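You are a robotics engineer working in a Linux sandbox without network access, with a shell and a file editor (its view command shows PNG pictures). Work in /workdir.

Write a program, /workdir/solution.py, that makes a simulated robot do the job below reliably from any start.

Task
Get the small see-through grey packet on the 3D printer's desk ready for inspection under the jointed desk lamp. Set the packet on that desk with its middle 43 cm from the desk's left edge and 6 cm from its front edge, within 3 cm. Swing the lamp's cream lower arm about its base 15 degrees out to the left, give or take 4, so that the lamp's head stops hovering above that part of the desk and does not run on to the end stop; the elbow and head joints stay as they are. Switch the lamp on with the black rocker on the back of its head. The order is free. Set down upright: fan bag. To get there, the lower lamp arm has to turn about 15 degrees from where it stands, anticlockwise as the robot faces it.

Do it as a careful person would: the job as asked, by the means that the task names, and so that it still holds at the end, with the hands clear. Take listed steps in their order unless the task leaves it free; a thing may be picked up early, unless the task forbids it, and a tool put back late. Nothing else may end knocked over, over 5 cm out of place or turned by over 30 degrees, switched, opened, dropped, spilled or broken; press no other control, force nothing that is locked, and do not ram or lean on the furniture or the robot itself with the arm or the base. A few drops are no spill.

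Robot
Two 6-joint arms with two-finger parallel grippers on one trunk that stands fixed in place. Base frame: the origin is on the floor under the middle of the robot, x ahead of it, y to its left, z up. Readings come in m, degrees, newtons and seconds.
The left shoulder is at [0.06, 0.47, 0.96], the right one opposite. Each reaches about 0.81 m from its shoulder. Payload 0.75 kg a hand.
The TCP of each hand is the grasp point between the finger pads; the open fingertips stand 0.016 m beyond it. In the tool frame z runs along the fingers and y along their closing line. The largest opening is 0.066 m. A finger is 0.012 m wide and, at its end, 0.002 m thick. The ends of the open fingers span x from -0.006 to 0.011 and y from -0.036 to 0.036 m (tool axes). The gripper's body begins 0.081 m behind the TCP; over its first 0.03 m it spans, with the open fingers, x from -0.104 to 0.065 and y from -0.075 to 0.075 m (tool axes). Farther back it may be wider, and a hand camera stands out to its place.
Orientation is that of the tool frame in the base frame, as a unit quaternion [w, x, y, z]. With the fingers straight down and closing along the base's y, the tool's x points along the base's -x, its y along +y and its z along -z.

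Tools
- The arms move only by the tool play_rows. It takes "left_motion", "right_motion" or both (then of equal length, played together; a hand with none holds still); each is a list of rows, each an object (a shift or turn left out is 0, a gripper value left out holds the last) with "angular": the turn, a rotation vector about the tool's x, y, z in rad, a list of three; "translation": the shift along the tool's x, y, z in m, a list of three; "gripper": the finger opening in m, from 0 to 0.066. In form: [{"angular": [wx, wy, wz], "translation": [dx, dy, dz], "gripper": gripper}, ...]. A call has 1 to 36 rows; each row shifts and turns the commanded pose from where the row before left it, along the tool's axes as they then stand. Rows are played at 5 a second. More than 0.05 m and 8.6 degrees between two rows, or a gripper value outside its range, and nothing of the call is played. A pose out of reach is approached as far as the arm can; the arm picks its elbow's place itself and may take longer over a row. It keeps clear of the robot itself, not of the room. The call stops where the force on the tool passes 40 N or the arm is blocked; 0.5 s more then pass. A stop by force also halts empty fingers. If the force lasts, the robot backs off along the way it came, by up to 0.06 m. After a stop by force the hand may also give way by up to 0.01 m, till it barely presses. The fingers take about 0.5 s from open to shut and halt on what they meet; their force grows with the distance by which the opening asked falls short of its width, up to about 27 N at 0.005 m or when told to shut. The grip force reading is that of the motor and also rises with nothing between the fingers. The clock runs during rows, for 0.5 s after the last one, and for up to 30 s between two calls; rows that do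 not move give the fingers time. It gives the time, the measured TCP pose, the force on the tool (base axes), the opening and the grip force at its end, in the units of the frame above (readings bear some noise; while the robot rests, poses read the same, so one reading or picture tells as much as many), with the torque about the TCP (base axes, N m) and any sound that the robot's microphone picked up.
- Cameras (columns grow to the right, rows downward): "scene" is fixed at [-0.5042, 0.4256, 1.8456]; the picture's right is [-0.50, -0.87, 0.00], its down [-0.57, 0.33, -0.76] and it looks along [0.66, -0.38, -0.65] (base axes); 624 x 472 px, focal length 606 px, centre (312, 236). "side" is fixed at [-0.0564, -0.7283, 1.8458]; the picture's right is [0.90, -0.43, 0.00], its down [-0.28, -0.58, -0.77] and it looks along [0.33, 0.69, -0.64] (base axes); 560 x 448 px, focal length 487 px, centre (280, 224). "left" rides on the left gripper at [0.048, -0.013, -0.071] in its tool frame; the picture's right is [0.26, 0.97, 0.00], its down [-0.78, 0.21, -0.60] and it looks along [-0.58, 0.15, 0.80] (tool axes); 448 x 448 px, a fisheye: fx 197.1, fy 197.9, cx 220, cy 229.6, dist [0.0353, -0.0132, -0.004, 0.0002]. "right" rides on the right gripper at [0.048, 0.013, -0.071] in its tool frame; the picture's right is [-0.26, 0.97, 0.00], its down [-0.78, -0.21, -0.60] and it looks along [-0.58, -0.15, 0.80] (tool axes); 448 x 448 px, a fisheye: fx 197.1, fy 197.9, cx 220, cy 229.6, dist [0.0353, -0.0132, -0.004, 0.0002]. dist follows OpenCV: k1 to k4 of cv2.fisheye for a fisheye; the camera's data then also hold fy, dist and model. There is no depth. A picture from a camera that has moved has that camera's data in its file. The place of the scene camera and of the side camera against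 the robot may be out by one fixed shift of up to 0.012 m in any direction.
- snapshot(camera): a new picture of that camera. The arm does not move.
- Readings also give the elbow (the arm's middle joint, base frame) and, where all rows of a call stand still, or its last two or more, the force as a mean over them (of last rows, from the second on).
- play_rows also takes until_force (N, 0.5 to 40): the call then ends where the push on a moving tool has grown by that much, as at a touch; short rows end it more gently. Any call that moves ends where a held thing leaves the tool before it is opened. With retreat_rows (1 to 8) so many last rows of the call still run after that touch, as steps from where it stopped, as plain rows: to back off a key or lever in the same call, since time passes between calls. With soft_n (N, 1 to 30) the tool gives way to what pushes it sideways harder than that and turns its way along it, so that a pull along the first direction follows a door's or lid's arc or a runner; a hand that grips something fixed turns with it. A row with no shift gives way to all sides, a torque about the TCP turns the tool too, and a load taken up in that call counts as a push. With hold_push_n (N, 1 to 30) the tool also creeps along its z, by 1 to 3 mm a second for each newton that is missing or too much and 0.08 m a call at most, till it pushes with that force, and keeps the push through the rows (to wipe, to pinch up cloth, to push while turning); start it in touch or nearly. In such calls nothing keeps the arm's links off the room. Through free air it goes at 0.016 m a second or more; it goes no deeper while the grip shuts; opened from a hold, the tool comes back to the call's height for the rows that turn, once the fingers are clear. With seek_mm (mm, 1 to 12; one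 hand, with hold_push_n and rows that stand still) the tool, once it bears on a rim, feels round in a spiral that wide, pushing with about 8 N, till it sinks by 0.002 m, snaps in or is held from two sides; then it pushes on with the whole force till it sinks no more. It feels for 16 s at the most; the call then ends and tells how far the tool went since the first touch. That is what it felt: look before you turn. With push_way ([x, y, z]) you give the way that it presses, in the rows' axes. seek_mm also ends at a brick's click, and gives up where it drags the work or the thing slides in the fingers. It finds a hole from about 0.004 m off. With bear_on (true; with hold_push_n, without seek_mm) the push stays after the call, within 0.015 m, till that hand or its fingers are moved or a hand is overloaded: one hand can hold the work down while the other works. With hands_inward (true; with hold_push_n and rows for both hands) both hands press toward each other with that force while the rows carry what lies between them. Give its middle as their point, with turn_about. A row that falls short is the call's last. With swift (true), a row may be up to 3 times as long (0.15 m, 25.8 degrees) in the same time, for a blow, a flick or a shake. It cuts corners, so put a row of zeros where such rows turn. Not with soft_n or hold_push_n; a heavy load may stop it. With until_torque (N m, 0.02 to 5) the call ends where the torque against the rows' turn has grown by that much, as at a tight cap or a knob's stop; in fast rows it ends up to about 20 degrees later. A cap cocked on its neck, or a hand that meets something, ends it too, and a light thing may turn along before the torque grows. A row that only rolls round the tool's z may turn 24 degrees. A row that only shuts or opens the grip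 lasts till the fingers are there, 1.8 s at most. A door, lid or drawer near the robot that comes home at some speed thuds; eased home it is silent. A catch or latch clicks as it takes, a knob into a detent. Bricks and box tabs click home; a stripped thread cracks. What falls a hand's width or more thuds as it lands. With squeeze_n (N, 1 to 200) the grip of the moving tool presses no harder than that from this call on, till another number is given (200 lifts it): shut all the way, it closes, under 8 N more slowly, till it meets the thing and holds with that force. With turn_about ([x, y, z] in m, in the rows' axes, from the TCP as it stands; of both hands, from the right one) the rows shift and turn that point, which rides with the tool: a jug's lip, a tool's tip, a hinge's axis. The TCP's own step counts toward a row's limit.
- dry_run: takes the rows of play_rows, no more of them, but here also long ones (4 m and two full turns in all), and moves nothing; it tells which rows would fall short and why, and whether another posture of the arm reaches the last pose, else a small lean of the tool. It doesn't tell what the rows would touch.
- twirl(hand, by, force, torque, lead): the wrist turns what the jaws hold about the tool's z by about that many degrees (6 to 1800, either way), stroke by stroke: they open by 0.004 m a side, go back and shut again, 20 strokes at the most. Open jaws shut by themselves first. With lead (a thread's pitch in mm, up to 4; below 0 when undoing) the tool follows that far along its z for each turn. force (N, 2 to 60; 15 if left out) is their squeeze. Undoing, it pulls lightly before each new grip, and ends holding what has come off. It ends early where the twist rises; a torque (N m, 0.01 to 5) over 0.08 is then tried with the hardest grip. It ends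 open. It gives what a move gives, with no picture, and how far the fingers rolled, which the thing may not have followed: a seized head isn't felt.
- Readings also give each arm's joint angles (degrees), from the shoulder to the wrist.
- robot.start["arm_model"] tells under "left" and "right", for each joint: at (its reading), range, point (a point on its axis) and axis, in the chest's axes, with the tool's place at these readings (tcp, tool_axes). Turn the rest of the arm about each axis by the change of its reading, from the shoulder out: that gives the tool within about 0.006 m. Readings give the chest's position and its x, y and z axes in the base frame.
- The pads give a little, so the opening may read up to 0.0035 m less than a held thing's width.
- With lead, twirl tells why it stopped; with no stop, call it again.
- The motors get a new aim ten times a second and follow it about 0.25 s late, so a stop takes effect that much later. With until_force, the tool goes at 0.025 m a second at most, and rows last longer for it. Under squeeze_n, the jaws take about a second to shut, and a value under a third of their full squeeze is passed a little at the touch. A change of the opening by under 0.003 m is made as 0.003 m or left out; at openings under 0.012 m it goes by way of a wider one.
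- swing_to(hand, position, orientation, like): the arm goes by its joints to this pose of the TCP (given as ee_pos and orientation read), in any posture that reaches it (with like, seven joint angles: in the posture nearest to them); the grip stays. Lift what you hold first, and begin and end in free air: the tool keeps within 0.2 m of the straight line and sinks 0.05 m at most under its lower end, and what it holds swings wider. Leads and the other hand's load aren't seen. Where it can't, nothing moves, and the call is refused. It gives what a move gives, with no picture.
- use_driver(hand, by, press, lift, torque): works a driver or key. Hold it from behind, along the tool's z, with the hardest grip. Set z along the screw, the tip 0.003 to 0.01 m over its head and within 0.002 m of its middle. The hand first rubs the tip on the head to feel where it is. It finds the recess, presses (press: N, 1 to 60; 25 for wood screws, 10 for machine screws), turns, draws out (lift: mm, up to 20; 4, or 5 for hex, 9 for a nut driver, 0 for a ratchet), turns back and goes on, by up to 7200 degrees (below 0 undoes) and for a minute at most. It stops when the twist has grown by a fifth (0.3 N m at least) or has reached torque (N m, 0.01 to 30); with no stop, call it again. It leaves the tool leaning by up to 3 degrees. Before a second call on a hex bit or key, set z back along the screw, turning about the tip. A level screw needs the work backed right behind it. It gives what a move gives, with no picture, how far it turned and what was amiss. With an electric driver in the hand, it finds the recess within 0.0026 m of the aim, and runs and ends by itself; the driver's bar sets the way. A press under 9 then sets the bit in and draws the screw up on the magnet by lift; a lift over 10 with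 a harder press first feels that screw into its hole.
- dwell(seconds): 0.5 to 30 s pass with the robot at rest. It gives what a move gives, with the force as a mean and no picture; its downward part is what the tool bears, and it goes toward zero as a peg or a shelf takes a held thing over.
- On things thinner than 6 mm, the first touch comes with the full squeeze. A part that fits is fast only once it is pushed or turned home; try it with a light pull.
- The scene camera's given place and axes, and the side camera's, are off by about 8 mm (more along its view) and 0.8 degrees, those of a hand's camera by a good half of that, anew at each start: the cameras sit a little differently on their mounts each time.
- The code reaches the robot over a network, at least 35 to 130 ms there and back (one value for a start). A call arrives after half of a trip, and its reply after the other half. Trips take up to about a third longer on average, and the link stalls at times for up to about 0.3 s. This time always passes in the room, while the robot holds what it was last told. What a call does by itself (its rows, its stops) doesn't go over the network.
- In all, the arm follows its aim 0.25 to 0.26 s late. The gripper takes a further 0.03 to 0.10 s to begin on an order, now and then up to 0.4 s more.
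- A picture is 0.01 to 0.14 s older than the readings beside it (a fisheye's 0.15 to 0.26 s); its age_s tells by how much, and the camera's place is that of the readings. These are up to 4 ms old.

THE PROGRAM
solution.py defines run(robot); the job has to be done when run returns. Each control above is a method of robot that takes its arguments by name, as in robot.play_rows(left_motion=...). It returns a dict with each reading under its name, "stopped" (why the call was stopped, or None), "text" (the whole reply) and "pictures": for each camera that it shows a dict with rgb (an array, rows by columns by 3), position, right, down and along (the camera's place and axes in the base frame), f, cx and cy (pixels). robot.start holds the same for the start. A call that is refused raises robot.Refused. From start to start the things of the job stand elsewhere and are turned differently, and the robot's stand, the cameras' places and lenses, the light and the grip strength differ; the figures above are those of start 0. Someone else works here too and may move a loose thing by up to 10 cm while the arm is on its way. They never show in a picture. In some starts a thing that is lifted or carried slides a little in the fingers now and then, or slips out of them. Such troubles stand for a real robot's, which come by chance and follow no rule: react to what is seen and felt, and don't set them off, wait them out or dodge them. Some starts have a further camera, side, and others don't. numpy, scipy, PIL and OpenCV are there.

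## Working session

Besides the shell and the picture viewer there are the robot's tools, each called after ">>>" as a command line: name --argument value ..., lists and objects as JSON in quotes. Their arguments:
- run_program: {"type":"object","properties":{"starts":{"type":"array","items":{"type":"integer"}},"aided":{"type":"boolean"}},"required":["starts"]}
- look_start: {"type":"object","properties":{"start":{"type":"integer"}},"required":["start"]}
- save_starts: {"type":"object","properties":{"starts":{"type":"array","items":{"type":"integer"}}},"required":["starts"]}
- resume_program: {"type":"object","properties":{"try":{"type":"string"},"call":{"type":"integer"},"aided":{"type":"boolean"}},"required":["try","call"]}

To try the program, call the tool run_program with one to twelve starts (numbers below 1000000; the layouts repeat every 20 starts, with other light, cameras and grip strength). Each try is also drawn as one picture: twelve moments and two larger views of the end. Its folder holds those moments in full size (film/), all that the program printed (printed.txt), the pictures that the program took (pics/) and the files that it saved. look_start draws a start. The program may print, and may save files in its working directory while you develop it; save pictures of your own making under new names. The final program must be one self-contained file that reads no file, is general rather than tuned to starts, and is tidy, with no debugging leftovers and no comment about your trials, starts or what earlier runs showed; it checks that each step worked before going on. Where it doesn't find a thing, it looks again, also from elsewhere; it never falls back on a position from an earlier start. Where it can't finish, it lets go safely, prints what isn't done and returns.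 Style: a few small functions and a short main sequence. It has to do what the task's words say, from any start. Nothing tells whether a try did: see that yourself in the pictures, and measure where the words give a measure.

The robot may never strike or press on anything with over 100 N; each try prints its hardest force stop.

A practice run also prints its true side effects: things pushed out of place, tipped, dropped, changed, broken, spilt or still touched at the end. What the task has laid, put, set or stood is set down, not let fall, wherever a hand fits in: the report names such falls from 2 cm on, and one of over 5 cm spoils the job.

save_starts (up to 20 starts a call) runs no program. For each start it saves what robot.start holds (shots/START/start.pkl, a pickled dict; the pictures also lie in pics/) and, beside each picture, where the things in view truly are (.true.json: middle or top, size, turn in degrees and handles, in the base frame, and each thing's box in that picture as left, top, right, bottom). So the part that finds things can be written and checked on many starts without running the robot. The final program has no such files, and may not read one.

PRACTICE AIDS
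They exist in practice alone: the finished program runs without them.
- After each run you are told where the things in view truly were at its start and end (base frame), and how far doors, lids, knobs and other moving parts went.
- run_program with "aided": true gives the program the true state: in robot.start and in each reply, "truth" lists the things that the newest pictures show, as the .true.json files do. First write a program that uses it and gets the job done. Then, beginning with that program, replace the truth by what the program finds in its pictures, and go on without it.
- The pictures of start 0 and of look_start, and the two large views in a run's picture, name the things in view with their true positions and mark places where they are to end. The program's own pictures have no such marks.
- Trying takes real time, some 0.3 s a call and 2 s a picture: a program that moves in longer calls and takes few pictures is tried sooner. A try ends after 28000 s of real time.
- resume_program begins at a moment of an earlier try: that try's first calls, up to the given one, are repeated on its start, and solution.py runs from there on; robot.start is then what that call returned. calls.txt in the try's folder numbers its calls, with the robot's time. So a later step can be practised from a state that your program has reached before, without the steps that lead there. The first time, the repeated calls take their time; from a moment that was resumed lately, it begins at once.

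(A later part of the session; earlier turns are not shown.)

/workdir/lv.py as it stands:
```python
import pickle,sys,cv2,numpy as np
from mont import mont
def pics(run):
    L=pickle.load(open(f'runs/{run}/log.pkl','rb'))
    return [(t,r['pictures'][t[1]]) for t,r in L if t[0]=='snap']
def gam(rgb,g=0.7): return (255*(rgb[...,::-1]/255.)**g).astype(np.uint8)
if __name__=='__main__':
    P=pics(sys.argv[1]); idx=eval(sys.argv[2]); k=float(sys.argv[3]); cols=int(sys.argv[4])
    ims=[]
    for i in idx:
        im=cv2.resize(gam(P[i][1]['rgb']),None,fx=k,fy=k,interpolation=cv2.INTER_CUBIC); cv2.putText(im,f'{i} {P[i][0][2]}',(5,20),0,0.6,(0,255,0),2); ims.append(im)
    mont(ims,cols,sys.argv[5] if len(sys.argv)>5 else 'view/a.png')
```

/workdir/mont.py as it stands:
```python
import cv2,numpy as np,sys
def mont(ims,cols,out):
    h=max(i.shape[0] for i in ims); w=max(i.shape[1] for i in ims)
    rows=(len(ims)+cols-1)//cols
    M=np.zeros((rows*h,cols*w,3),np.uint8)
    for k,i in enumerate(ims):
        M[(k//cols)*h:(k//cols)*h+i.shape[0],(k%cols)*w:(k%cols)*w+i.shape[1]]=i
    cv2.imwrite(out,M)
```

>>> run_program --starts '[0,2]' --aided true

```text
start 0: the program ran to its end; ended at 117 s after 92 calls; force stops 0; side effects: none; picture: runs/004_start0/film.png
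truly, at the start (base frame, m): fan bag middle [0.335, 0.298, 0.773], turned 141.0 degrees; printer desk top [0.313, 0.15, 0.75], turned -90.0 degrees; lower lamp arm middle [0.297, -0.214, 0.962], turned to 8.0 degrees (shut -12.0, open 25.0); desk lamp switch middle [0.195, 0.098, 1.267], turned to -12.0 degrees (shut -12.0, open 12.0); left belt knob middle [0.346, 0.335, 1.247], turned to 180.0 degrees (shut 0.0, open 270.0); printer power switch middle [0.475, 0.393, 1.152], turned to 12.0 degrees (shut -12.0, open 12.0); mounted spool middle [0.575, 0.47, 1.097], turned to -0.0 degrees (shut 0.0, open 360.0); blue filament middle [0.584, 0.423, 1.148]; remote control middle [0.575, 0.606, 1.194], turned -90.0 degrees; upper lamp arm middle [0.297, -0.124, 1.165], turned to -8.0 degrees (shut -10.0, open 40.0); red screwdriver middle [0.365, -0.48, 0.747], turned -90.0 degrees; long red screwdriver middle [0.412, -0.48, 0.734], turned -60.0 degrees; right belt knob middle [0.347, -0.11, 1.247], turned to 180.0 degrees (shut 0.0, open 270.0); desk lamp head middle [0.257, 0.093, 1.228], turned to -0.0 degrees (shut -35.0, open 35.0); joystick module middle [0.34, 0.454, 0.779], turned -118.0 degrees; grey screwdriver middle [0.413, -0.524, 0.732], turned -30.0 degrees
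truly, at the end (base frame, m): fan bag middle [0.328, 0.23, 0.773], turned 121.0 degrees; printer desk top [0.313, 0.15, 0.75], turned -90.0 degrees; lower lamp arm middle [0.297, -0.214, 0.962], turned to 8.0 degrees (shut -12.0, open 25.0); desk lamp switch middle [0.195, 0.098, 1.267], turned to -12.0 degrees (shut -12.0, open 12.0); thin brown wire middle [0.305, 0.142, 0.75], turned -90.0 degrees; filament strand middle [0.334, 0.138, 0.75], turned -90.0 degrees; blue chip middle [0.373, 0.218, 0.751], turned -90.0 degrees; filament strand middle [0.348, 0.121, 0.75], turned -90.0 degrees; tweezers leg middle [0.29, 0.355, 0.755], turned to 4.2 degrees (shut 0.0, open 4.0); relay board middle [0.332, 0.03, 0.784], turned -128.0 degrees; steel tweezers middle [0.297, 0.361, 0.751], turned -141.0 degrees; filament strand middle [0.365, 0.112, 0.75], turned -90.0 degrees; desk lamp head middle [0.257, 0.093, 1.228], turned to -0.0 degrees (shut -35.0, open 35.0); lamp flex middle [0.298, -0.074, 1.03]; left belt knob middle [0.346, 0.335, 1.247], turned to 180.0 degrees (shut 0.0, open 270.0); teal battery pack middle [0.282, -0.055, 0.756], turned -86.0 degrees
truly, parts that move: lower lamp arm turns from -12 (shut) to 25 (open) degrees: 8 at the start, 8 to 8 on the way, 8 at the end; desk lamp switch turns from -12 (shut) to 12 (open) degrees: -12 at the start, -12 to -12 on the way, -12 at the end; left belt knob turns from 0 (shut) to 270 (open) degrees: 180 at the start, 180 to 180 on the way, 180 at the end; printer power switch turns from -12 (shut) to 12 (open) degrees: 12 at the start, 12 to 12 on the way, 12 at the end; mounted spool turns from 0 (shut) to 360 (open) degrees: -0 at the start, -0 to -0 on the way, -0 at the end; upper lamp arm turns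 from -10 (shut) to 40 (open) degrees: -8 at the start, -8 to -8 on the way, -8 at the end; right belt knob turns from 0 (shut) to 270 (open) degrees: 180 at the start, 180 to 180 on the way, 180 at the end; desk lamp head turns from -35 (shut) to 35 (open) degrees: -0 at the start, -0 to -0 on the way, -0 at the end
  7.  6.] w 0.0658 t 98.0  
 75 snap left 25
      skew [0.3 2.1 3.1] tcp [0.3329 0.2509 0.775 ]
 76 l grip (0, 12) 0.0387 10.6 [0.3341 0.2493 0.7748]  
      TRUTH fan bag [[0.352, 0.263, 0.774], 1, 124.0]
 77 l to [0.334 0.249 0.79 ] err [ -2.8   2.8 -10.1] rot 1.8 q [ 59  23 135 -84  37 144] F [  4.  -4. -11.] w 0.0382 t 102.2  
      TRUTH fan bag [[0.349, 0.266, 0.779], 1, 123.0]
 78 snap left 26
      skew [0.6 2.  1.5] tcp [0.3323 0.2499 0.7801]
 79 l to [0.334 0.249 0.79 ] err [ 0.9 -1.6  1.1] rot 0.4 q [ 59  21 135 -83  37 144] F [  7.  -9. -11.] w 0.0382 t 103.7  
      TRUTH fan bag [[0.352, 0.264, 0.79], 1, 125.0]
 80 snap left 27
      skew [0.2 2.1 3.2] tcp [0.3342 0.2498 0.7907]
 81 l to [0.322 0.233 0.79 ] err [-1.   2.9  2. ] rot 0.5 q [ 62  21 134 -80  38 143] F [-1.  6. -4.] w 0.0382 t 105.4  
      TRUTH fan bag [[0.338, 0.25, 0.791], 1, 124.0]
 82 snap left 28
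      skew [0.3 2.3 2.6] tcp [0.3207 0.2354 0.7915]
 83 l to [0.309 0.217 0.79 ] err [ 1.6 -1.5  6. ] rot 0.9 q [ 66  22 132 -76  40 142] F [-2. 10.  5.] w 0.0382 t 107.1  
      TRUTH fan bag [[0.329, 0.23, 0.795], 1, 124.0]
 84 snap left 29
      skew [0.3 2.4 3.2] tcp [0.3103 0.2163 0.7957]
 85 l to [0.309 0.217 0.782] err [0.1 0.3 0.9] rot 0.5 q [ 66  24 132 -78  40 145] F [-4.  7.  6.] w 0.0382 t 108.6  
      TRUTH fan bag [[0.328, 0.231, 0.783], 1, 123.0]
 86 snap left 30
      skew [0.5 2.4 3.4] tcp [0.309  0.2176 0.7834]
 87 l to [0.309 0.217 0.775] err [-0.2 -1.5  0.5] rot 0.4 q [ 66  26 131 -79  40 146] F [-6.  8.  7.] w 0.0382 t 110.1  
      TRUTH fan bag [[0.328, 0.229, 0.775], 0, 123.0]
 88 snap left 31
      skew [0.3 2.4 3.4] tcp [0.3089 0.2154 0.7752]
 89 l grip (0.066,) 0.066 0.1 [0.3092 0.2151 0.7751]  
      TRUTH fan bag [[0.328, 0.23, 0.773], 0, 121.0]
 90 l to [0.291 0.211 0.799] err [ 0.9  1.1 -9.4] rot 0.7 q [ 69  22 132 -72  41 141] F [  5.  -8. -11.] w 0.066 t 113.0  
 91 l to [0.248 0.203 0.853] err [-0.6  1.9 -0.4] rot 0.6 q [ 78  10 132 -57  51 129] F [  2.  -4. -10.] w 0.066 t 115.2  
 92 l to [0.229 0.205 0.96 ] err [-3.2  2.2 -1.6] rot 0.7 q [ 71  -8 122 -24  64  89] F [ -1.  -2. -11.] w 0.066 t 116.9  
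Traceback (most recent call last):
  File "solution.py", line 351, in run
    try: _run(_Rec(robot))
         ~~~~^^^^^^^^^^^^^
  File "solution.py", line 311, in run
    corner = place_packet(left)
  File "solution.py", line 258, in place_packet
    raise Failed("the packet is not at its place")
<run_path>.Failed: the packet is not at its place

start 2: the program ran to its end; ended at 114 s after 94 calls; force stops 0; side effects: none; picture: runs/004_start2/film.png
truly, at the start (base frame, m): fan bag middle [0.395, 0.334, 0.773], turned -49.0 degrees; printer desk top [0.363, 0.2, 0.75], turned -90.0 degrees; lower lamp arm middle [0.347, -0.164, 0.962], turned to 8.0 degrees (shut -12.0, open 25.0); desk lamp switch middle [0.245, 0.148, 1.267], turned to -12.0 degrees (shut -12.0, open 12.0); left belt knob middle [0.396, 0.385, 1.247], turned to 180.0 degrees (shut 0.0, open 270.0); printer power switch middle [0.525, 0.443, 1.152], turned to 12.0 degrees (shut -12.0, open 12.0); blue filament middle [0.634, 0.473, 1.148]; mounted spool middle [0.625, 0.52, 1.097], turned to -0.0 degrees (shut 0.0, open 360.0); desk lamp head middle [0.307, 0.143, 1.228], turned to -0.0 degrees (shut -35.0, open 35.0); remote control middle [0.625, 0.656, 1.194], turned -90.0 degrees; printer menu dial middle [0.649, 0.525, 1.303], turned to 0.0 degrees (shut 0.0, open 300.0); red screwdriver middle [0.415, -0.43, 0.747], turned -90.0 degrees; long red screwdriver middle [0.462, -0.43, 0.734], turned -60.0 degrees; upper lamp arm middle [0.347, -0.074, 1.165], turned to -8.0 degrees (shut -10.0, open 40.0); joystick module middle [0.39, 0.504, 0.779], turned -118.0 degrees; grey screwdriver middle [0.463, -0.474, 0.732], turned -30.0 degrees
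truly, at the end (base frame, m): fan bag middle [0.374, 0.279, 0.773], turned -67.0 degrees; printer desk top [0.363, 0.2, 0.75], turned -90.0 degrees; lower lamp arm middle [0.347, -0.125, 0.978], turned to -5.4 degrees (shut -12.0, open 25.0); desk lamp switch middle [0.245, 0.25, 1.201], turned to -12.0 degrees (shut -12.0, open 12.0); desk lamp head middle [0.307, 0.236, 1.164], turned to -0.3 degrees (shut -35.0, open 35.0); lamp flex middle [0.349, 0.029, 1.011]; upper lamp arm middle [0.347, 0.01, 1.154], turned to -8.1 degrees (shut -10.0, open 40.0); left belt knob middle [0.396, 0.385, 1.247], turned to 180.0 degrees (shut 0.0, open 270.0); right belt knob middle [0.397, -0.06, 1.247], turned to 180.0 degrees (shut 0.0, open 270.0); white print crumb middle [0.308, -0.034, 0.751], turned -55.0 degrees; teal battery pack middle [0.332, -0.005, 0.756], turned -86.0 degrees; printer power switch middle [0.525, 0.443, 1.152], turned to 12.0 degrees (shut -12.0, open 12.0); relay board middle [0.382, 0.08, 0.784], turned -128.0 degrees; filament strand middle [0.398, 0.171, 0.75], turned -90.0 degrees; filament strand middle [0.415, 0.162, 0.75], turned -90.0 degrees
truly, parts that move: lower lamp arm turns from -12 (shut) to 25 (open) degrees: 8 at the start, -5.4 to 8 on the way, -5.4 at the end; desk lamp switch turns from -12 (shut) to 12 (open) degrees: -12 at the start, -12 to -12 on the way, -12 at the end; left belt knob turns from 0 (shut) to 270 (open) degrees: 180 at the start, 180 to 180 on the way, 180 at the end; printer power switch turns from -12 (shut) to 12 (open) degrees: 12 at the start, 12 to 12 on the way, 12 at the end; mounted spool turns from 0 (shut) to 360 (open) degrees: -0 at the start, -0 to -0 on the way, -0 at the end; desk lamp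 head turns from -35 (shut) to 35 (open) degrees: -0 at the start, -0.3 to -0 on the way, -0.3 at the end; printer menu dial turns from 0 (shut) to 300 (open) degrees: 0 at the start, 0 to 0 on the way, 0 at the end; upper lamp arm turns from -10 (shut) to 40 (open) degrees: -8 at the start, -8.1 to -8 on the way, -8.1 at the end
247, 0.208, 1.231], -12.0]; desk lamp head [-0.2]
 75 r to [ 0.337 -0.143  1.02 ] err [ 0.2  0.1 -2.3] rot 0.4 q [ 73   2 123 -84  59 141] F [ -2. -19.  -9.] w 0.0252 t 92.4  
      TRUTH lower lamp arm [[0.347, -0.078, 0.802], -2.8]; desk lamp switch [[0.247, 0.231, 1.214], -12.0]
 76 r to [ 0.337 -0.131  1.023] err [-0.  -1.6 -2.6] rot 0.1 q [ 74   4 120 -82  60 136] F [  0. -18. -12.] w 0.0252 t 94.0  
      TRUTH lower lamp arm [[0.347, -0.078, 0.802], -5.3]; desk lamp switch [[0.247, 0.249, 1.2], -12.0]; desk lamp head [-0.3]
 77 snap right 27
      skew [-3.4 -3.8  2.3] tcp [ 0.3372 -0.1306  1.0223]
 78 r grip (0.066,) 0.0661 0.0 [ 0.3343 -0.1233  1.0301]  
      TRUTH lower lamp arm [[0.347, -0.078, 0.802], -5.4]
 79 r to [ 0.303 -0.128  1.04 ] err [ 3.1  3.4 -2.4] rot 0.3 q [ 79   2 120 -81  65 135] F [ 5. 13. -4.] w 0.0661 t 97.5  
 80 r to [ 0.23  -0.137  1.062] err [-2.2  0.9  0.1] rot 0.6 q [ 93  -3 121 -74  78 134] F [ 1. 12. -3.] w 0.0661 t 99.7  
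 81 r to [ 0.229 -0.299  1.05 ] err [ 0.7 -1.6  4.6] rot 1.0 q [ 59 -50 141 -22  51  41] F [ 3. 10.  7.] w 0.0661 t 102.1  
 82 snap right 28
      skew [-2.8 -1.3  2.5] tcp [ 0.2287 -0.3002  1.0514]
   # stripe [ 0.349 -0.071  0.802] 16.0 0.6416 0.6231
 83 r to [ 0.219 -0.099  1.05 ] err [-2.2 -4.1  1.9] rot 0.5 q [ 87   2 100 -45  79 100] F [  0. -13.  -4.] w 0.0661 t 104.7  
 84 snap right 29
      skew [-3.5 -1.   2. ] tcp [ 0.2166 -0.1041  1.0517]
   # stripe [ 0.349 -0.075  0.802] 15.5 0.9234 0.642
   # lamp [ 0.3457 -0.0741  0.802 ] [ 0.3474 -0.135   1.02  ] 15.6132
   # rocker guess [0.2444 0.2534 1.2019]
 85 l to [0.152 0.271 1.277] err [-3.7  0.7  1.1] rot 1.2 q [112 -27  88 -59 114  86] F [  6.   5. -13.] w 0.0661 t 108.0  
 86 snap left 30
      skew [-0.8 -0.2  1.6] tcp [0.1489 0.2718 1.2794]
 87 l to [0.175 0.267 1.258] err [-2.5 -5.6  1.1] rot 0.4 q [102 -28  92 -54 106  86] F [-4. -8. 11.] w 0.0661 t 109.5  
 88 snap left 31
      skew [-0.6 -0.3  1.6] tcp [0.173  0.2611 1.2594]
 89 l to [0.191 0.264 1.246] err [ 0.2 -0.7 -1.5] rot 0.4 q [ 96 -30  96 -51 101  84] F [ -4. -10.  12.] w 0.0661 t 110.9  
 90 snap left 32
      skew [-0.4 -0.1  1.8] tcp [0.1909 0.2635 1.244 ]
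 91 l to [0.202 0.262 1.236] err [ 0.4 -0.6  0. ] rot 0.4 q [ 93 -30  98 -51  97  83] F [ -4. -10.  11.] w 0.0661 t 112.2  
 92 snap left 33
      skew [-0.6 -0.1  1.8] tcp [0.2026 0.2608 1.2362]
 93 l grip (0,) 0.0 22.1 [0.2027 0.2613 1.2355]  
 94 snap left 34
      skew [-0.4 -0.2  1.8] tcp [0.2027 0.2615 1.2357]
```

```bash
cd /workdir && head -120 runs/004_start0/printed.txt | cut -c1-200
```

```text
      TRUTH fan bag [[0.335, 0.298, 0.773], 0, 141.0]; lower lamp arm [[0.297, -0.128, 0.802], 8.0]; desk lamp switch [[0.197, 0.098, 1.266], -12.0]; upper lamp arm [-8.0]; desk lamp head [-0.0]
  1 l to [0.22 0.47 1.1 ] err [0.8 0.3 0.2] rot 0.2 q [  0 -50 123   0  88   0] F [6. 2. 9.] w 0.066 t 1.8  
  2 snap left 0
      skew [-3.5  0.1 -2.4] tcp [0.2211 0.4644 1.0994]
   # corner [0.251 0.647 0.75 ] 0.5717
   # packet [0.327 0.307 0.773] 0.7862 0.0
  3 l to [0.247 0.327 0.953] err [-0.1  1.   3.6] rot 0.8 q [ 54 -26 138 -23  65  78] F [0. 1. 7.] w 0.066 t 4.5  
  4 l to [0.272 0.295 0.856] err [ 1.2 -0.3 -1.8] rot 0.4 q [ 64  -1 144 -53  46 119] F [0. 1. 7.] w 0.066 t 6.7  
  5 snap left 1
      skew [-0.4  3.3  3. ] tcp [0.2683 0.3034 0.8517]
   # packet [0.323 0.289 0.773] 0.6504 0.0
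  6 l to [0.29  0.282 0.823] err [-0.6 -0.6  1.4] rot 0.3 q [ 62   7 145 -71  38 133] F [-2. -0.  6.] w 0.066 t 8.6  
  7 snap left 2
      skew [0.  2.3 3.1] tcp [0.2899 0.2819 0.8256]
   # packet [0.319 0.285 0.773] 0.5031 0.0403
  8 l to [0.297 0.28  0.806] err [-1.9  3.2 -2.3] rot 0.6 q [ 60  12 144 -76  34 138] F [-6.  6.  6.] w 0.066 t 10.3  
  9 snap left 3
      skew [0.  2.1 3.3] tcp [0.2951 0.2838 0.804 ]
   # packet [0.315 0.285 0.773] 0.5655 0.035
 10 l to [0.304 0.283 0.79 ] err [ 0.1 -0.9  0.8] rot 0.5 q [ 58  15 144 -83  33 144] F [-6.  4.  6.] w 0.066 t 12.1  
 11 l to [0.314 0.285 0.775] err [0.  0.2 0.7] rot 0.4 q [ 56  19 142 -88  32 148] F [-6.  6.  7.] w 0.066 t 13.4  
 12 snap left 4
      skew [0.2 2.  3.4] tcp [0.3139 0.2852 0.7756]
 13 l grip (0, 12) 0.0338 10.2 [0.3144 0.284  0.7745]  
      TRUTH fan bag [[0.339, 0.298, 0.773], 1, 133.0]
 14 l to [0.314 0.284 0.79 ] err [-1.1  2.5 -7.1] rot 0.9 q [ 56  17 142 -84  32 142] F [-0.  3.  2.] w 0.0 t 18.6 stopped in row 3 (left hand): the held thing left the tool; the commanded pose is now
      TRUTH fan bag [[0.353, 0.3, 0.773], 0, 151.0]
 15 snap left 5
      skew [0.3 2.1 3.2] tcp [0.3133 0.2862 0.7823]
 16 l grip (0.066,) 0.0658 0.0 [0.314  0.2855 0.7824]  
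      TRUTH fan bag [[0.354, 0.3, 0.773], 0, 151.0]
 17 l to [0.298 0.282 0.807] err [-1.   0.8 -4.8] rot 0.5 q [ 59  12 143 -74  34 135] F [  7.  -7. -10.] w 0.0658 t 21.7  
 18 l to [0.26  0.272 0.866] err [-1.4  3.2 -1.1] rot 0.8 q [ 68  -2 143 -53  45 118] F [  3.  -1. -10.] w 0.0658 t 23.7  
 19 l to [0.231 0.276 0.96 ] err [-1.5  0.6 -0.7] rot 0.2 q [ 65 -20 133 -24  62  84] F [ -0.  -2. -10.] w 0.0658 t 25.4  
 20 l to [0.22 0.47 1.1 ] err [-0.5  1.4 -2. ] rot 1.7 q [ -5 -52 124   4  86  -6] F [ 0. -2. -9.] w 0.0658 t 28.0  
 21 snap left 6
      skew [-3.3 -0.1 -2.4] tcp [0.2222 0.4615 1.1004]
   # corner [0.249 0.647 0.75 ] 0.5506
   # packet [0.343 0.309 0.773] 0.7647 -0.0812
 22 l to [0.263 0.329 0.953] err [-2.   1.1  5.3] rot 0.4 q [ 51 -24 136 -23  64  74] F [-2.  4.  3.] w 0.0658 t 30.7  
 23 l to [0.277 0.295 0.847] err [ 2.6 -2.8  1.1] rot 0.5 q [ 68   4 146 -65  49 134] F [ 1. -2.  6.] w 0.0658 t 32.9  
 24 snap left 7
      skew [0.3 2.9 3.3] tcp [0.2752 0.301  0.8461]
   # packet [0.337 0.291 0.773] 0.4548 0.0066
 25 l to [0.298 0.283 0.817] err [ 0.5 -0.4  0.3] rot 0.4 q [ 65  12 146 -85  43 150] F [-1. -3.  7.] w 0.0658 t 34.8  
 26 snap left 8
      skew [0.6 1.7 3.6] tcp [0.2983 0.2827 0.8195]
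   # packet [0.337 0.287 0.773] 0.3993 0.057
 27 l to [0.311 0.281 0.803] err [-2.6  4.5 -1.5] rot 1.0 q [ 62  16 145 -89  41 152] F [-6.  7.  6.] w 0.0658 t 36.5  
 28 snap left 9
      skew [0.5 1.4 3.6] tcp [0.3082 0.2858 0.8014]
   # packet [0.333 0.285 0.773] 0.3705 0.0204
 29 l to [0.32  0.282 0.788] err [ 0.5 -0.5 -0.5] rot 0.3 q [ 59  20 143 -95  40 157] F [-5.  7.  5.] w 0.0658 t 38.2  
 30 l to [0.332 0.285 0.774] err [-0.8 -0.7  0.7] rot 0.3 q [  57   23  142 -100   39  160] F [-5.  6.  6.] w 0.0658 t 39.5  
 31 snap left 10
      skew [0.5 1.2 4.1] tcp [0.3307 0.2847 0.7755]
 32 l grip (0, 12) 0.032 9.9 [0.3293 0.2836 0.7743]  
      TRUTH fan bag [[0.357, 0.299, 0.773], 1, 148.0]
 33 l to [0.329 0.284 0.789] err [-2.3  2.1 -9.6] rot 1.6 q [ 57  22 142 -95  38 155] F [ -3.  -4. -12.] w 0.0257 t 44.2  
      TRUTH fan bag [[0.358, 0.3, 0.775], 7, 144.0]
 34 snap left 11
      skew [0.5 1.6 3.1] tcp [0.3274 0.2844 0.7791]
 35 l to [0.329 0.284 0.789] err [ 0.7 -1.1  3.8] rot 0.6 q [ 57  19 142 -94  39 155] F [-3. -2. -6.] w 0.0161 t 46.0  
      TRUTH fan bag [[0.363, 0.299, 0.778], 27, 142.0]
 36 snap left 12
      TRUTH fan bag [[0.363, 0.299, 0.778], 28, 143.0]
      skew [0.4 1.7 3.4] tcp [0.3299 0.2828 0.793 ]
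 37 l grip (0.066,) 0.066 0.0 [0.3319 0.2833 0.7934]  
      TRUTH fan bag [[0.352, 0.303, 0.773], 0, 132.0]
 38 l to [0.312 0.279 0.816] err [ 1.5 -0.6 -1.5] rot 0.2 q [ 61  14 143 -86  41 149] F [  6.  -8. -11.] w 0.066 t 49.3  
 39 l to [0.266 0.269 0.867] err [-0.3  1.2  0.9] rot 0.5 q [ 73   1 145 -66  49 135] F [  5.  -7. -10.] w 0.066 t 51.2  
 40 l to [0.229 0.271 0.96 ] err [-3.   2.7 -2.4] rot 0.9 q [ 65 -19 132 -23  63  84] F [  0.  -2. -10.] w 0.066 t 53.0  
 41 l to [0.22 0.47 1.1 ] err [ 0.2  1.1 -0.7] rot 1.5 q [ -5 -51 123   5  86  -7] F [-1. -3. -9.] w 0.066 t 55.8  
 42 snap left 13
      skew [-3.5 -0.2 -2.5] tcp [0.2225 0.4607 1.1012]
   # corner [0.249 0.647 0.75 ] 0.5475
   # packet [0.341 0.311 0.773] 0.7569 -0.1037
 43 l to [0.261 0.331 0.953] err [-0.6  0.6  4.1] rot 0.3 q [ 50 -24 136 -23  64  74] F [-2.  3.  3.] w 0.066 t 58.5  
 44 l to [0.276 0.297 0.848] err [ 3.2 -2.1  1.2] rot 0.6 q [ 67   3 146 -64  48 132] F [ 1. -2.  6.] w 0.066 t 60.7  
 45 snap left 14
      skew [0.2 3.1 3.2] tcp [0.2749 0.304  0.847 ]
   # packet [0.337 0.293 0.773] 0.4229 0.0003
 46 l to [0.298 0.285 0.818] err [-0.6  0.3  0.5] rot 0.4 q [ 64  11 146 -84  42 148] F [-1. -2.  6.] w 0.066 t 62.5  
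 47 snap left 15
      skew [0.5 2.1 3.6] tcp [0.2977 0.2857 0.8199]
   # packet [0.333 0.287 0.773] 0.3677 0.0505
 48 l to [0.307 0.282 0.803] err [-1.8  4.1 -1.3] rot 0.9 q [ 62  16 145 -88  40 151] F [-6.  6.  8.] w 0.066 t 64.0  
 49 snap left 16
      skew [0.6 1.3 3.6] tcp [0.3056 0.2857 0.8028]
   # packet [0.333 0.287 0.773] 0.2635 0.0185
 50 l to [0.32  0.284 0.788] err [-0.3 -0.3  0.2] rot 0.4 q [ 58  19 143 -94  38 156] F [-6.  6.  7.] w 0.066 t 65.9  
 51 l to [0.332 0.287 0.775] err [-0.2 -1.  -0.3] rot 0.3 q [ 56  23 142 -99  38 158] F [-6.  5.  7.] w 0.066 t 67.3  
 52 snap left 17
      skew [0.5 1.4 3.6] tcp [0.3315 0.2857 0.7741]
 53 l grip (0, 12) 0.0377 10.2 [0.3324 0.2856 0.7729]  
      TRUTH fan bag [[0.354, 0.301, 0.773], 0, 127.0]
 54 l to [0.332 0.286 0.788] err [-0.8  1.5 -7. ] rot 1.1 q [ 56  21 142 -96  37 154] F [  4.  -6. -12.] w 0.0369 t 71.8  
      TRUTH fan bag [[0.355, 0.303, 0.779], 9, 126.0]
 55 snap left 18
      skew [0.4 1.6 3.4] tcp [0.3315 0.2869 0.7806]
 56 l to [0.332 0.286 0.788] err [ 0.9 -1.5  2.9] rot 0.5 q [ 56  19 142 -95  37 154] F [-2.  5.  2.] w 0.0257 t 74.0 stopped in row 3 (left hand): the held thing left the tool; the commanded pose is 
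      TRUTH fan bag [[0.352, 0.292, 0.775], 7, 115.0]
 57 snap left 19
      TRUTH fan bag [[0.353, 0.292, 0.775], 7, 115.0]
      skew [0.5 1.8 3.6] tcp [0.3331 0.2842 0.7905]
 58 l to [0.321 0.251 0.788] err [-0.9  0.2  2.8] rot 0.6 q [ 62  21 138 -86  40 150] F [-6.  6. 10.] w 0.0151 t 76.2  
      TRUTH fan bag [[0.351, 0.26, 0.778], 25, 129.0]
 59 snap left 20
      skew [0.9 2.  2.3] tcp [0.3203 0.2499 0.7907]
 60 l grip (0.066,) 0.0658 0.0 [0.3202 0.2495 0.7899]  
      TRUTH fan bag [[0.348, 0.264, 0.773], 0, 134.0]
 61 l to [0.301 0.246 0.813] err [ 1.3  0.8 -8.3] rot 1.1 q [ 66  18 138 -79  41 145] F [  6.  -8. -11.] w 0.0658 t 79.3  
 62 l to [0.256 0.237 0.865] err [-0.2  0.9  0.9] rot 0.5 q [ 76   4 139 -61  51 132] F [ 4. -7. -9.] w 0.0658 t 81.5  
 63 l to [0.229 0.238 0.96 ] err [-1.9  2.4 -1.9] rot 0.8 q [ 69 -14 128 -24  63  89] F [-0. -3. -6.] w 0.0658 t 83.2  
 64 l to [0.22 0.47 1.1 ] err [-1.   2.  -2.8] rot 1.7 q [ -6 -52 124   6  86  -7] F [-0. -2. -8.] w 0.0658 t 86.0  
 65 snap left 21
      skew [-3.3 -0.2 -2.4] tcp [0.2215 0.4626 1.0994]
   # corner [0.249 0.647 0.75 ] 0.5392
   # packet [0.335 0.275 0.773] 0.6822 -0.1
 66 l to [0.255 0.295 0.953] err [-1.   3.2  2.8] rot 0.7 q [ 57 -19 132 -23  65  80] F [-5.  9. -1.] w 0.0658 t 88.9  
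```

```bash
cd /workdir && grep -v "snap\|skew" runs/004_start2/printed.txt | head -135 | cut -c1-170
```

```text
      TRUTH fan bag [[0.395, 0.334, 0.773], 0, -49.0]; lower lamp arm [[0.347, -0.078, 0.802], 8.0]; desk lamp switch [[0.247, 0.148, 1.266], -12.0]; desk lamp head [-0.0
  1 l to [0.22 0.47 1.1 ] err [ 1.  -0.2  1.4] rot 0.2 q [  0 -50 122   0  88   0] F [ 8. -1. 10.] w 0.0661 t 1.8  
   # corner [0.301 0.701 0.75 ] 0.475
   # packet [0.389 0.339 0.773] 0.8701 -0.0666
  3 l to [0.309 0.359 0.953] err [-0.7  1.8  0.9] rot 0.7 q [ 35 -22 135 -19  54  55] F [-4.  4.  4.] w 0.0661 t 4.5  
  4 l to [0.327 0.326 0.85 ] err [ 4.9 -1.8  2.5] rot 0.9 q [ 50   1 147 -77  35 128] F [ 2. -1.  7.] w 0.0661 t 6.6  
   # packet [0.381 0.329 0.773] 0.6033 0.013
  6 l to [0.344 0.321 0.819] err [-5.7  3.5 -1.9] rot 1.0 q [ 48  10 146 -86  32 136] F [-7.  6.  6.] w 0.0661 t 8.3  
   # packet [0.383 0.327 0.773] 0.483 0.0058
  8 l to [0.358 0.322 0.804] err [ 0.6 -0.6 -1. ] rot 0.4 q [ 44  15 143 -93  31 141] F [-9.  5.  8.] w 0.0661 t 10.0  
   # packet [0.385 0.327 0.773] 0.4285 0.0082
 10 l to [0.373 0.324 0.788] err [-1.  -1.   0.4] rot 0.3 q [ 42  19 141 -99  30 146] F [-8.  5.  7.] w 0.0661 t 11.8  
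 11 l to [0.384 0.327 0.775] err [ 0.9  0.9 -0.6] rot 0.2 q [  39   22  139 -105   29  149] F [-8.  4.  8.] w 0.0661 t 13.2  
 13 l grip (0, 12) 0.0434 9.0 [0.3845 0.3274 0.7706]  
      TRUTH fan bag [[0.399, 0.332, 0.773], 0, -55.0]
 14 l to [0.384 0.327 0.786] err [ -3.8   2.  -11.2] rot 1.7 q [ 39  21 139 -99  28 143] F [  2.  -3. -12.] w 0.0375 t 17.0  
      TRUTH fan bag [[0.399, 0.336, 0.775], 3, -67.0]
      TRUTH fan bag [[0.399, 0.336, 0.775], 3, -66.0]
 16 l to [0.384 0.327 0.786] err [-2.4  1.1  0.1] rot 0.2 q [ 39  19 139 -94  27 138] F [ -0.  -2. -10.] w 0.0375 t 18.5  
      TRUTH fan bag [[0.399, 0.337, 0.782], 4, -66.0]
 18 l to [0.373 0.299 0.786] err [ 4.1 -0.2  6.9] rot 1.2 q [ 44  19 136 -84  29 136] F [-5.  4.  0.] w 0.0375 t 20.4  
      TRUTH fan bag [[0.392, 0.31, 0.788], 6, -64.0]
 20 l to [0.361 0.271 0.786] err [ 1.1 -1.8  4. ] rot 0.6 q [ 50  21 134 -80  32 134] F [-4.  9.  5.] w 0.0375 t 22.6  
      TRUTH fan bag [[0.379, 0.277, 0.786], 5, -66.0]
 22 l to [0.361 0.271 0.778] err [-0.1 -1.1  1.2] rot 0.5 q [ 50  23 134 -82  31 136] F [-6.  5.  7.] w 0.0375 t 24.1  
      TRUTH fan bag [[0.378, 0.278, 0.776], 5, -67.0]
 24 l to [0.361 0.271 0.771] err [ 2.8 -2.2  4.9] rot 0.8 q [ 50  24 133 -84  32 138] F [-8.  8. 15.] w 0.0372 t 25.6  
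      TRUTH fan bag [[0.381, 0.276, 0.774], 3, -67.0]
 26 l grip (0.066,) 0.0661 0.1 [0.3638 0.269  0.7751]  
      TRUTH fan bag [[0.381, 0.275, 0.773], 0, -67.0]
 27 l to [0.346 0.265 0.799] err [ -2.    3.2 -14.2] rot 1.4 q [ 53  21 135 -76  33 133] F [  8.  -7. -12.] w 0.0661 t 30.0  
 28 l to [0.305 0.256 0.855] err [-0.5 -0.2 -0.1] rot 0.4 q [ 62   6 136 -58  42 119] F [  6.  -8. -10.] w 0.0661 t 32.1  
 29 l to [0.281 0.256 0.96 ] err [-4.3  1.1 -2.2] rot 0.6 q [ 56 -11 125 -20  61  76] F [  1.  -2. -10.] w 0.0661 t 33.9  
 30 l to [0.22 0.47 1.1 ] err [ 0.8  1.2 -3. ] rot 1.7 q [ -4 -50 123   3  88  -4] F [ 4. -3. -9.] w 0.0661 t 36.7  
   # corner [0.301 0.701 0.75 ] 0.4774
   # packet [0.377 0.277 0.773] 0.8156 -0.1405
 32 l to [0.297 0.297 0.953] err [0.7 6.1 4.6] rot 0.6 q [ 48 -16 130 -22  57  68] F [-7. 10. -2.] w 0.0661 t 39.7  
 33 l to [0.322 0.265 0.856] err [ 4.1 -3.9  5.6] rot 0.7 q [ 56   5 135 -57  40 112] F [ 2. -1.  7.] w 0.0661 t 41.8  
   # packet [0.369 0.269 0.773] 0.7408 0.0948
 35 l to [0.336 0.262 0.823] err [-3.1  1.4 -1.7] rot 0.4 q [ 54  12 135 -64  34 119] F [-6.  5.  5.] w 0.0661 t 43.8  
   # packet [0.371 0.269 0.773] 0.5995 0.0337
 37 l to [0.349 0.264 0.806] err [-1.5  0.7 -0.7] rot 0.3 q [ 52  16 134 -67  31 121] F [-8.  7.  7.] w 0.0661 t 45.5  
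   # packet [0.369 0.267 0.773] 0.5165 0.0503
 39 l to [0.358 0.265 0.79 ] err [ 0.6 -0.5 -0.2] rot 0.6 q [ 50  20 132 -72  30 125] F [-7.  8.  8.] w 0.0661 t 47.1  
 40 l to [0.368 0.267 0.775] err [-0.2 -0.6  0.1] rot 0.5 q [ 48  23 131 -78  29 131] F [-6.  7.  8.] w 0.0661 t 48.5  
 42 l grip (0, 12) 0.0398 9.6 [0.3685 0.2656 0.7752]  
      TRUTH fan bag [[0.383, 0.272, 0.773], 0, -67.0]
 43 l to [0.369 0.266 0.79 ] err [ -3.    1.8 -12.1] rot 1.4 q [ 48  23 131 -74  29 126] F [  3.  -3. -11.] w 0.0392 t 52.4  
      TRUTH fan bag [[0.38, 0.274, 0.776], 1, -67.0]
 45 l to [0.369 0.266 0.79 ] err [ 0.7 -0.2  0.8] rot 0.5 q [ 48  20 131 -73  30 125] F [  7.  -6. -11.] w 0.0392 t 53.9  
      TRUTH fan bag [[0.384, 0.272, 0.789], 1, -67.0]
 47 l to [0.365 0.268 0.79 ] err [ 1.9 -0.2  1. ] rot 0.5 q [ 48  20 132 -74  30 127] F [  8. -10. -10.] w 0.0392 t 55.2  
      TRUTH fan bag [[0.381, 0.275, 0.789], 1, -67.0]
 49 l to [0.361 0.271 0.79 ] err [-0.4  1.   0.5] rot 0.2 q [ 49  19 134 -74  29 127] F [  8.  -9. -11.] w 0.0392 t 56.6  
      TRUTH fan bag [[0.375, 0.278, 0.789], 1, -67.0]
 51 l to [0.361 0.271 0.783] err [ 3.7 -3.4  9.9] rot 1.7 q [ 49  19 134 -79  29 132] F [ 3. -1.  4.] w 0.0392 t 57.9  
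      TRUTH fan bag [[0.38, 0.274, 0.792], 3, -67.0]
 53 l to [0.361 0.271 0.775] err [-1.6  1.4 -0.4] rot 0.3 q [ 49  22 134 -80  29 134] F [-4.  8.  7.] w 0.0389 t 59.6  
      TRUTH fan bag [[0.374, 0.279, 0.773], 0, -67.0]
 55 l grip (0.066,) 0.0661 0.1 [0.3586 0.2731 0.7741]  
 56 l to [0.342 0.27  0.799] err [ 1.6  1.9 -9.3] rot 0.7 q [ 52  19 135 -72  31 127] F [  8.  -6. -12.] w 0.0661 t 63.3  
 57 l to [0.304 0.261 0.857] err [-1.4 -0.5  1.9] rot 0.5 q [ 60   4 137 -52  41 112] F [ 6. -7. -9.] w 0.0661 t 65.5  
 58 l to [0.281 0.261 0.96 ] err [-4.6  1.8 -5.1] rot 0.7 q [ 56 -12 126 -21  60  75] F [ -0.  -2. -11.] w 0.0661 t 67.2  
 59 l to [0.22 0.47 1.1 ] err [-1.   0.6 -0.6] rot 1.7 q [ -3 -50 123   3  88  -4] F [ 4. -2. -8.] w 0.0661 t 70.0  
   # corner [0.299 0.701 0.75 ] 0.4716
   # packet [0.369 0.281 0.773] 0.7984 -0.1494
 61 r to [ 0.229 -0.299  1.05 ] err [ 0.2  1.2 -2.4] rot 0.7 q [ 66 -49 141 -32  54  47] F [3. 8. 7.] w 0.0661 t 73.0  
   # stripe [ 0.349 -0.057  0.802] 30.0 1.0324 0.8807
 63 r to [ 0.219 -0.099  1.05 ] err [ 0.6 -5.1  1.6] rot 0.7 q [ 87   2 101 -45  78 100] F [  0. -14.  -4.] w 0.0661 t 75.6  
   # stripe [ 0.349 -0.079  0.802] 28.5 0.8856 0.6625
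   # lamp [ 0.331  -0.0679  0.802 ] [ 0.3371 -0.19    1.02  ] 29.2639
 65 r to [ 0.234 -0.205  1.032] err [-1.7  6.5 -4.4] rot 0.8 q [ 94 -12 138 -78  75 158] F [ 1. 13. -3.] w 0.0661 t 78.0  
 67 r to [ 0.281 -0.196  1.017] err [-0.3 -2.8  8. ] rot 1.4 q [ 81 -12 139 -86  63 159] F [-3. -0.  6.] w 0.0661 t 80.0  
 68 r to [ 0.309 -0.191  1.008] err [-0.6 -3.6 -3.4] rot 0.4 q [ 75  -7 139 -91  58 162] F [ -5. -10.   1.] w 0.0661 t 81.5  
 69 r to [ 0.337 -0.186  0.999] err [-1.1  1.1 -0.3] rot 0.4 q [ 70  -3 136 -96  54 163] F [ -5. -10.   2.] w 0.0661 t 83.1  
 71 r grip (0, 15) 0.0249 14.7 [ 0.3365 -0.1829  0.9997]  
      TRUTH desk lamp head [-0.1]
 72 r to [ 0.337 -0.176  1.005] err [ 0.2 -5.7 -5.3] rot 1.9 q [ 70  -2 133 -92  55 159] F [ -9. -19.  -2.] w 0.0252 t 87.5  
 73 r to [ 0.337 -0.165  1.011] err [ 0.5 -1.1 -3. ] rot 0.9 q [ 71  -1 129 -89  56 151] F [ -8. -20.  -5.] w 0.0255 t 89.2  
      TRUTH lower lamp arm [[0.347, -0.078, 0.802], 3.7]; desk lamp switch [[0.247, 0.183, 1.247], -12.0]; upper lamp arm [-8.1]
 74 r to [ 0.337 -0.154  1.015] err [ 0.2 -0.2 -2.3] rot 0.4 q [ 72   1 126 -87  58 146] F [ -5. -17.  -8.] w 0.0252 t 90.8  
      TRUTH lower lamp arm [[0.347, -0.078, 0.802], 0.4]; desk lamp switch [[0.247, 0.208, 1.231], -12.0]; desk lamp head [-0.2]
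 75 r to [ 0.337 -0.143  1.02 ] err [ 0.2  0.1 -2.3] rot 0.4 q [ 73   2 123 -84  59 141] F [ -2. -19.  -9.] w 0.0252 t 92.4  
      TRUTH lower lamp arm [[0.347, -0.078, 0.802], -2.8]; desk lamp switch [[0.247, 0.231, 1.214], -12.0]
 76 r to [ 0.337 -0.131  1.023] err [-0.  -1.6 -2.6] rot 0.1 q [ 74   4 120 -82  60 136] F [  0. -18. -12.] w 0.0252 t 94.0  
      TRUTH lower lamp arm [[0.347, -0.078, 0.802], -5.3]; desk lamp switch [[0.247, 0.249, 1.2], -12.0]; desk lamp head [-0.3]
 78 r grip (0.066,) 0.0661 0.0 [ 0.3343 -0.1233  1.0301]  
      TRUTH lower lamp arm [[0.347, -0.078, 0.802], -5.4]
 79 r to [ 0.303 -0.128  1.04 ] err [ 3.1  3.4 -2.4] rot 0.3 q [ 79   2 120 -81  65 135] F [ 5. 13. -4.] w 0.0661 t 97.5  
 80 r to [ 0.23  -0.137  1.062] err [-2.2  0.9  0.1] rot 0.6 q [ 93  -3 121 -74  78 134] F [ 1. 12. -3.] w 0.0661 t 99.7  
 81 r to [ 0.229 -0.299  1.05 ] err [ 0.7 -1.6  4.6] rot 1.0 q [ 59 -50 141 -22  51  41] F [ 3. 10.  7.] w 0.0661 t 102.1  
   # stripe [ 0.349 -0.071  0.802] 16.0 0.6416 0.6231
 83 r to [ 0.219 -0.099  1.05 ] err [-2.2 -4.1  1.9] rot 0.5 q [ 87   2 100 -45  79 100] F [  0. -13.  -4.] w 0.0661 t 104.7  
   # stripe [ 0.349 -0.075  0.802] 15.5 0.9234 0.642
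   # lamp [ 0.3457 -0.0741  0.802 ] [ 0.3474 -0.135   1.02  ] 15.6132
   # rocker guess [0.2444 0.2534 1.2019]
 85 l to [0.152 0.271 1.277] err [-3.7  0.7  1.1] rot 1.2 q [112 -27  88 -59 114  86] F [  6.   5. -13.] w 0.0661 t 108.0  
 87 l to [0.175 0.267 1.258] err [-2.5 -5.6  1.1] rot 0.4 q [102 -28  92 -54 106  86] F [-4. -8. 11.] w 0.0661 t 109.5  
 89 l to [0.191 0.264 1.246] err [ 0.2 -0.7 -1.5] rot 0.4 q [ 96 -30  96 -51 101  84] F [ -4. -10.  12.] w 0.0661 t 110.9  
 91 l to [0.202 0.262 1.236] err [ 0.4 -0.6  0. ] rot 0.4 q [ 93 -30  98 -51  97  83] F [ -4. -10.  11.] w 0.0661 t 112.2  
 93 l grip (0,) 0.0 22.1 [0.2027 0.2613 1.2355]  
```

```bash
cd /workdir && python3 - <<'E'
from lv import *
A=pics('004_start0'); B=pics('004_start2')
ims=[cv2.resize(gam(p[1]['rgb'])[20:300,90:370],None,fx=1.7,fy=1.7,interpolation=cv2.INTER_CUBIC) for p in (A[1],A[2],A[3],A[4],A[7],A[9],A[10],A[11],B[2],B[3],B[4],B[6])]
mont(ims,4,'view/a.png')
E
```

```text
(no output)
```

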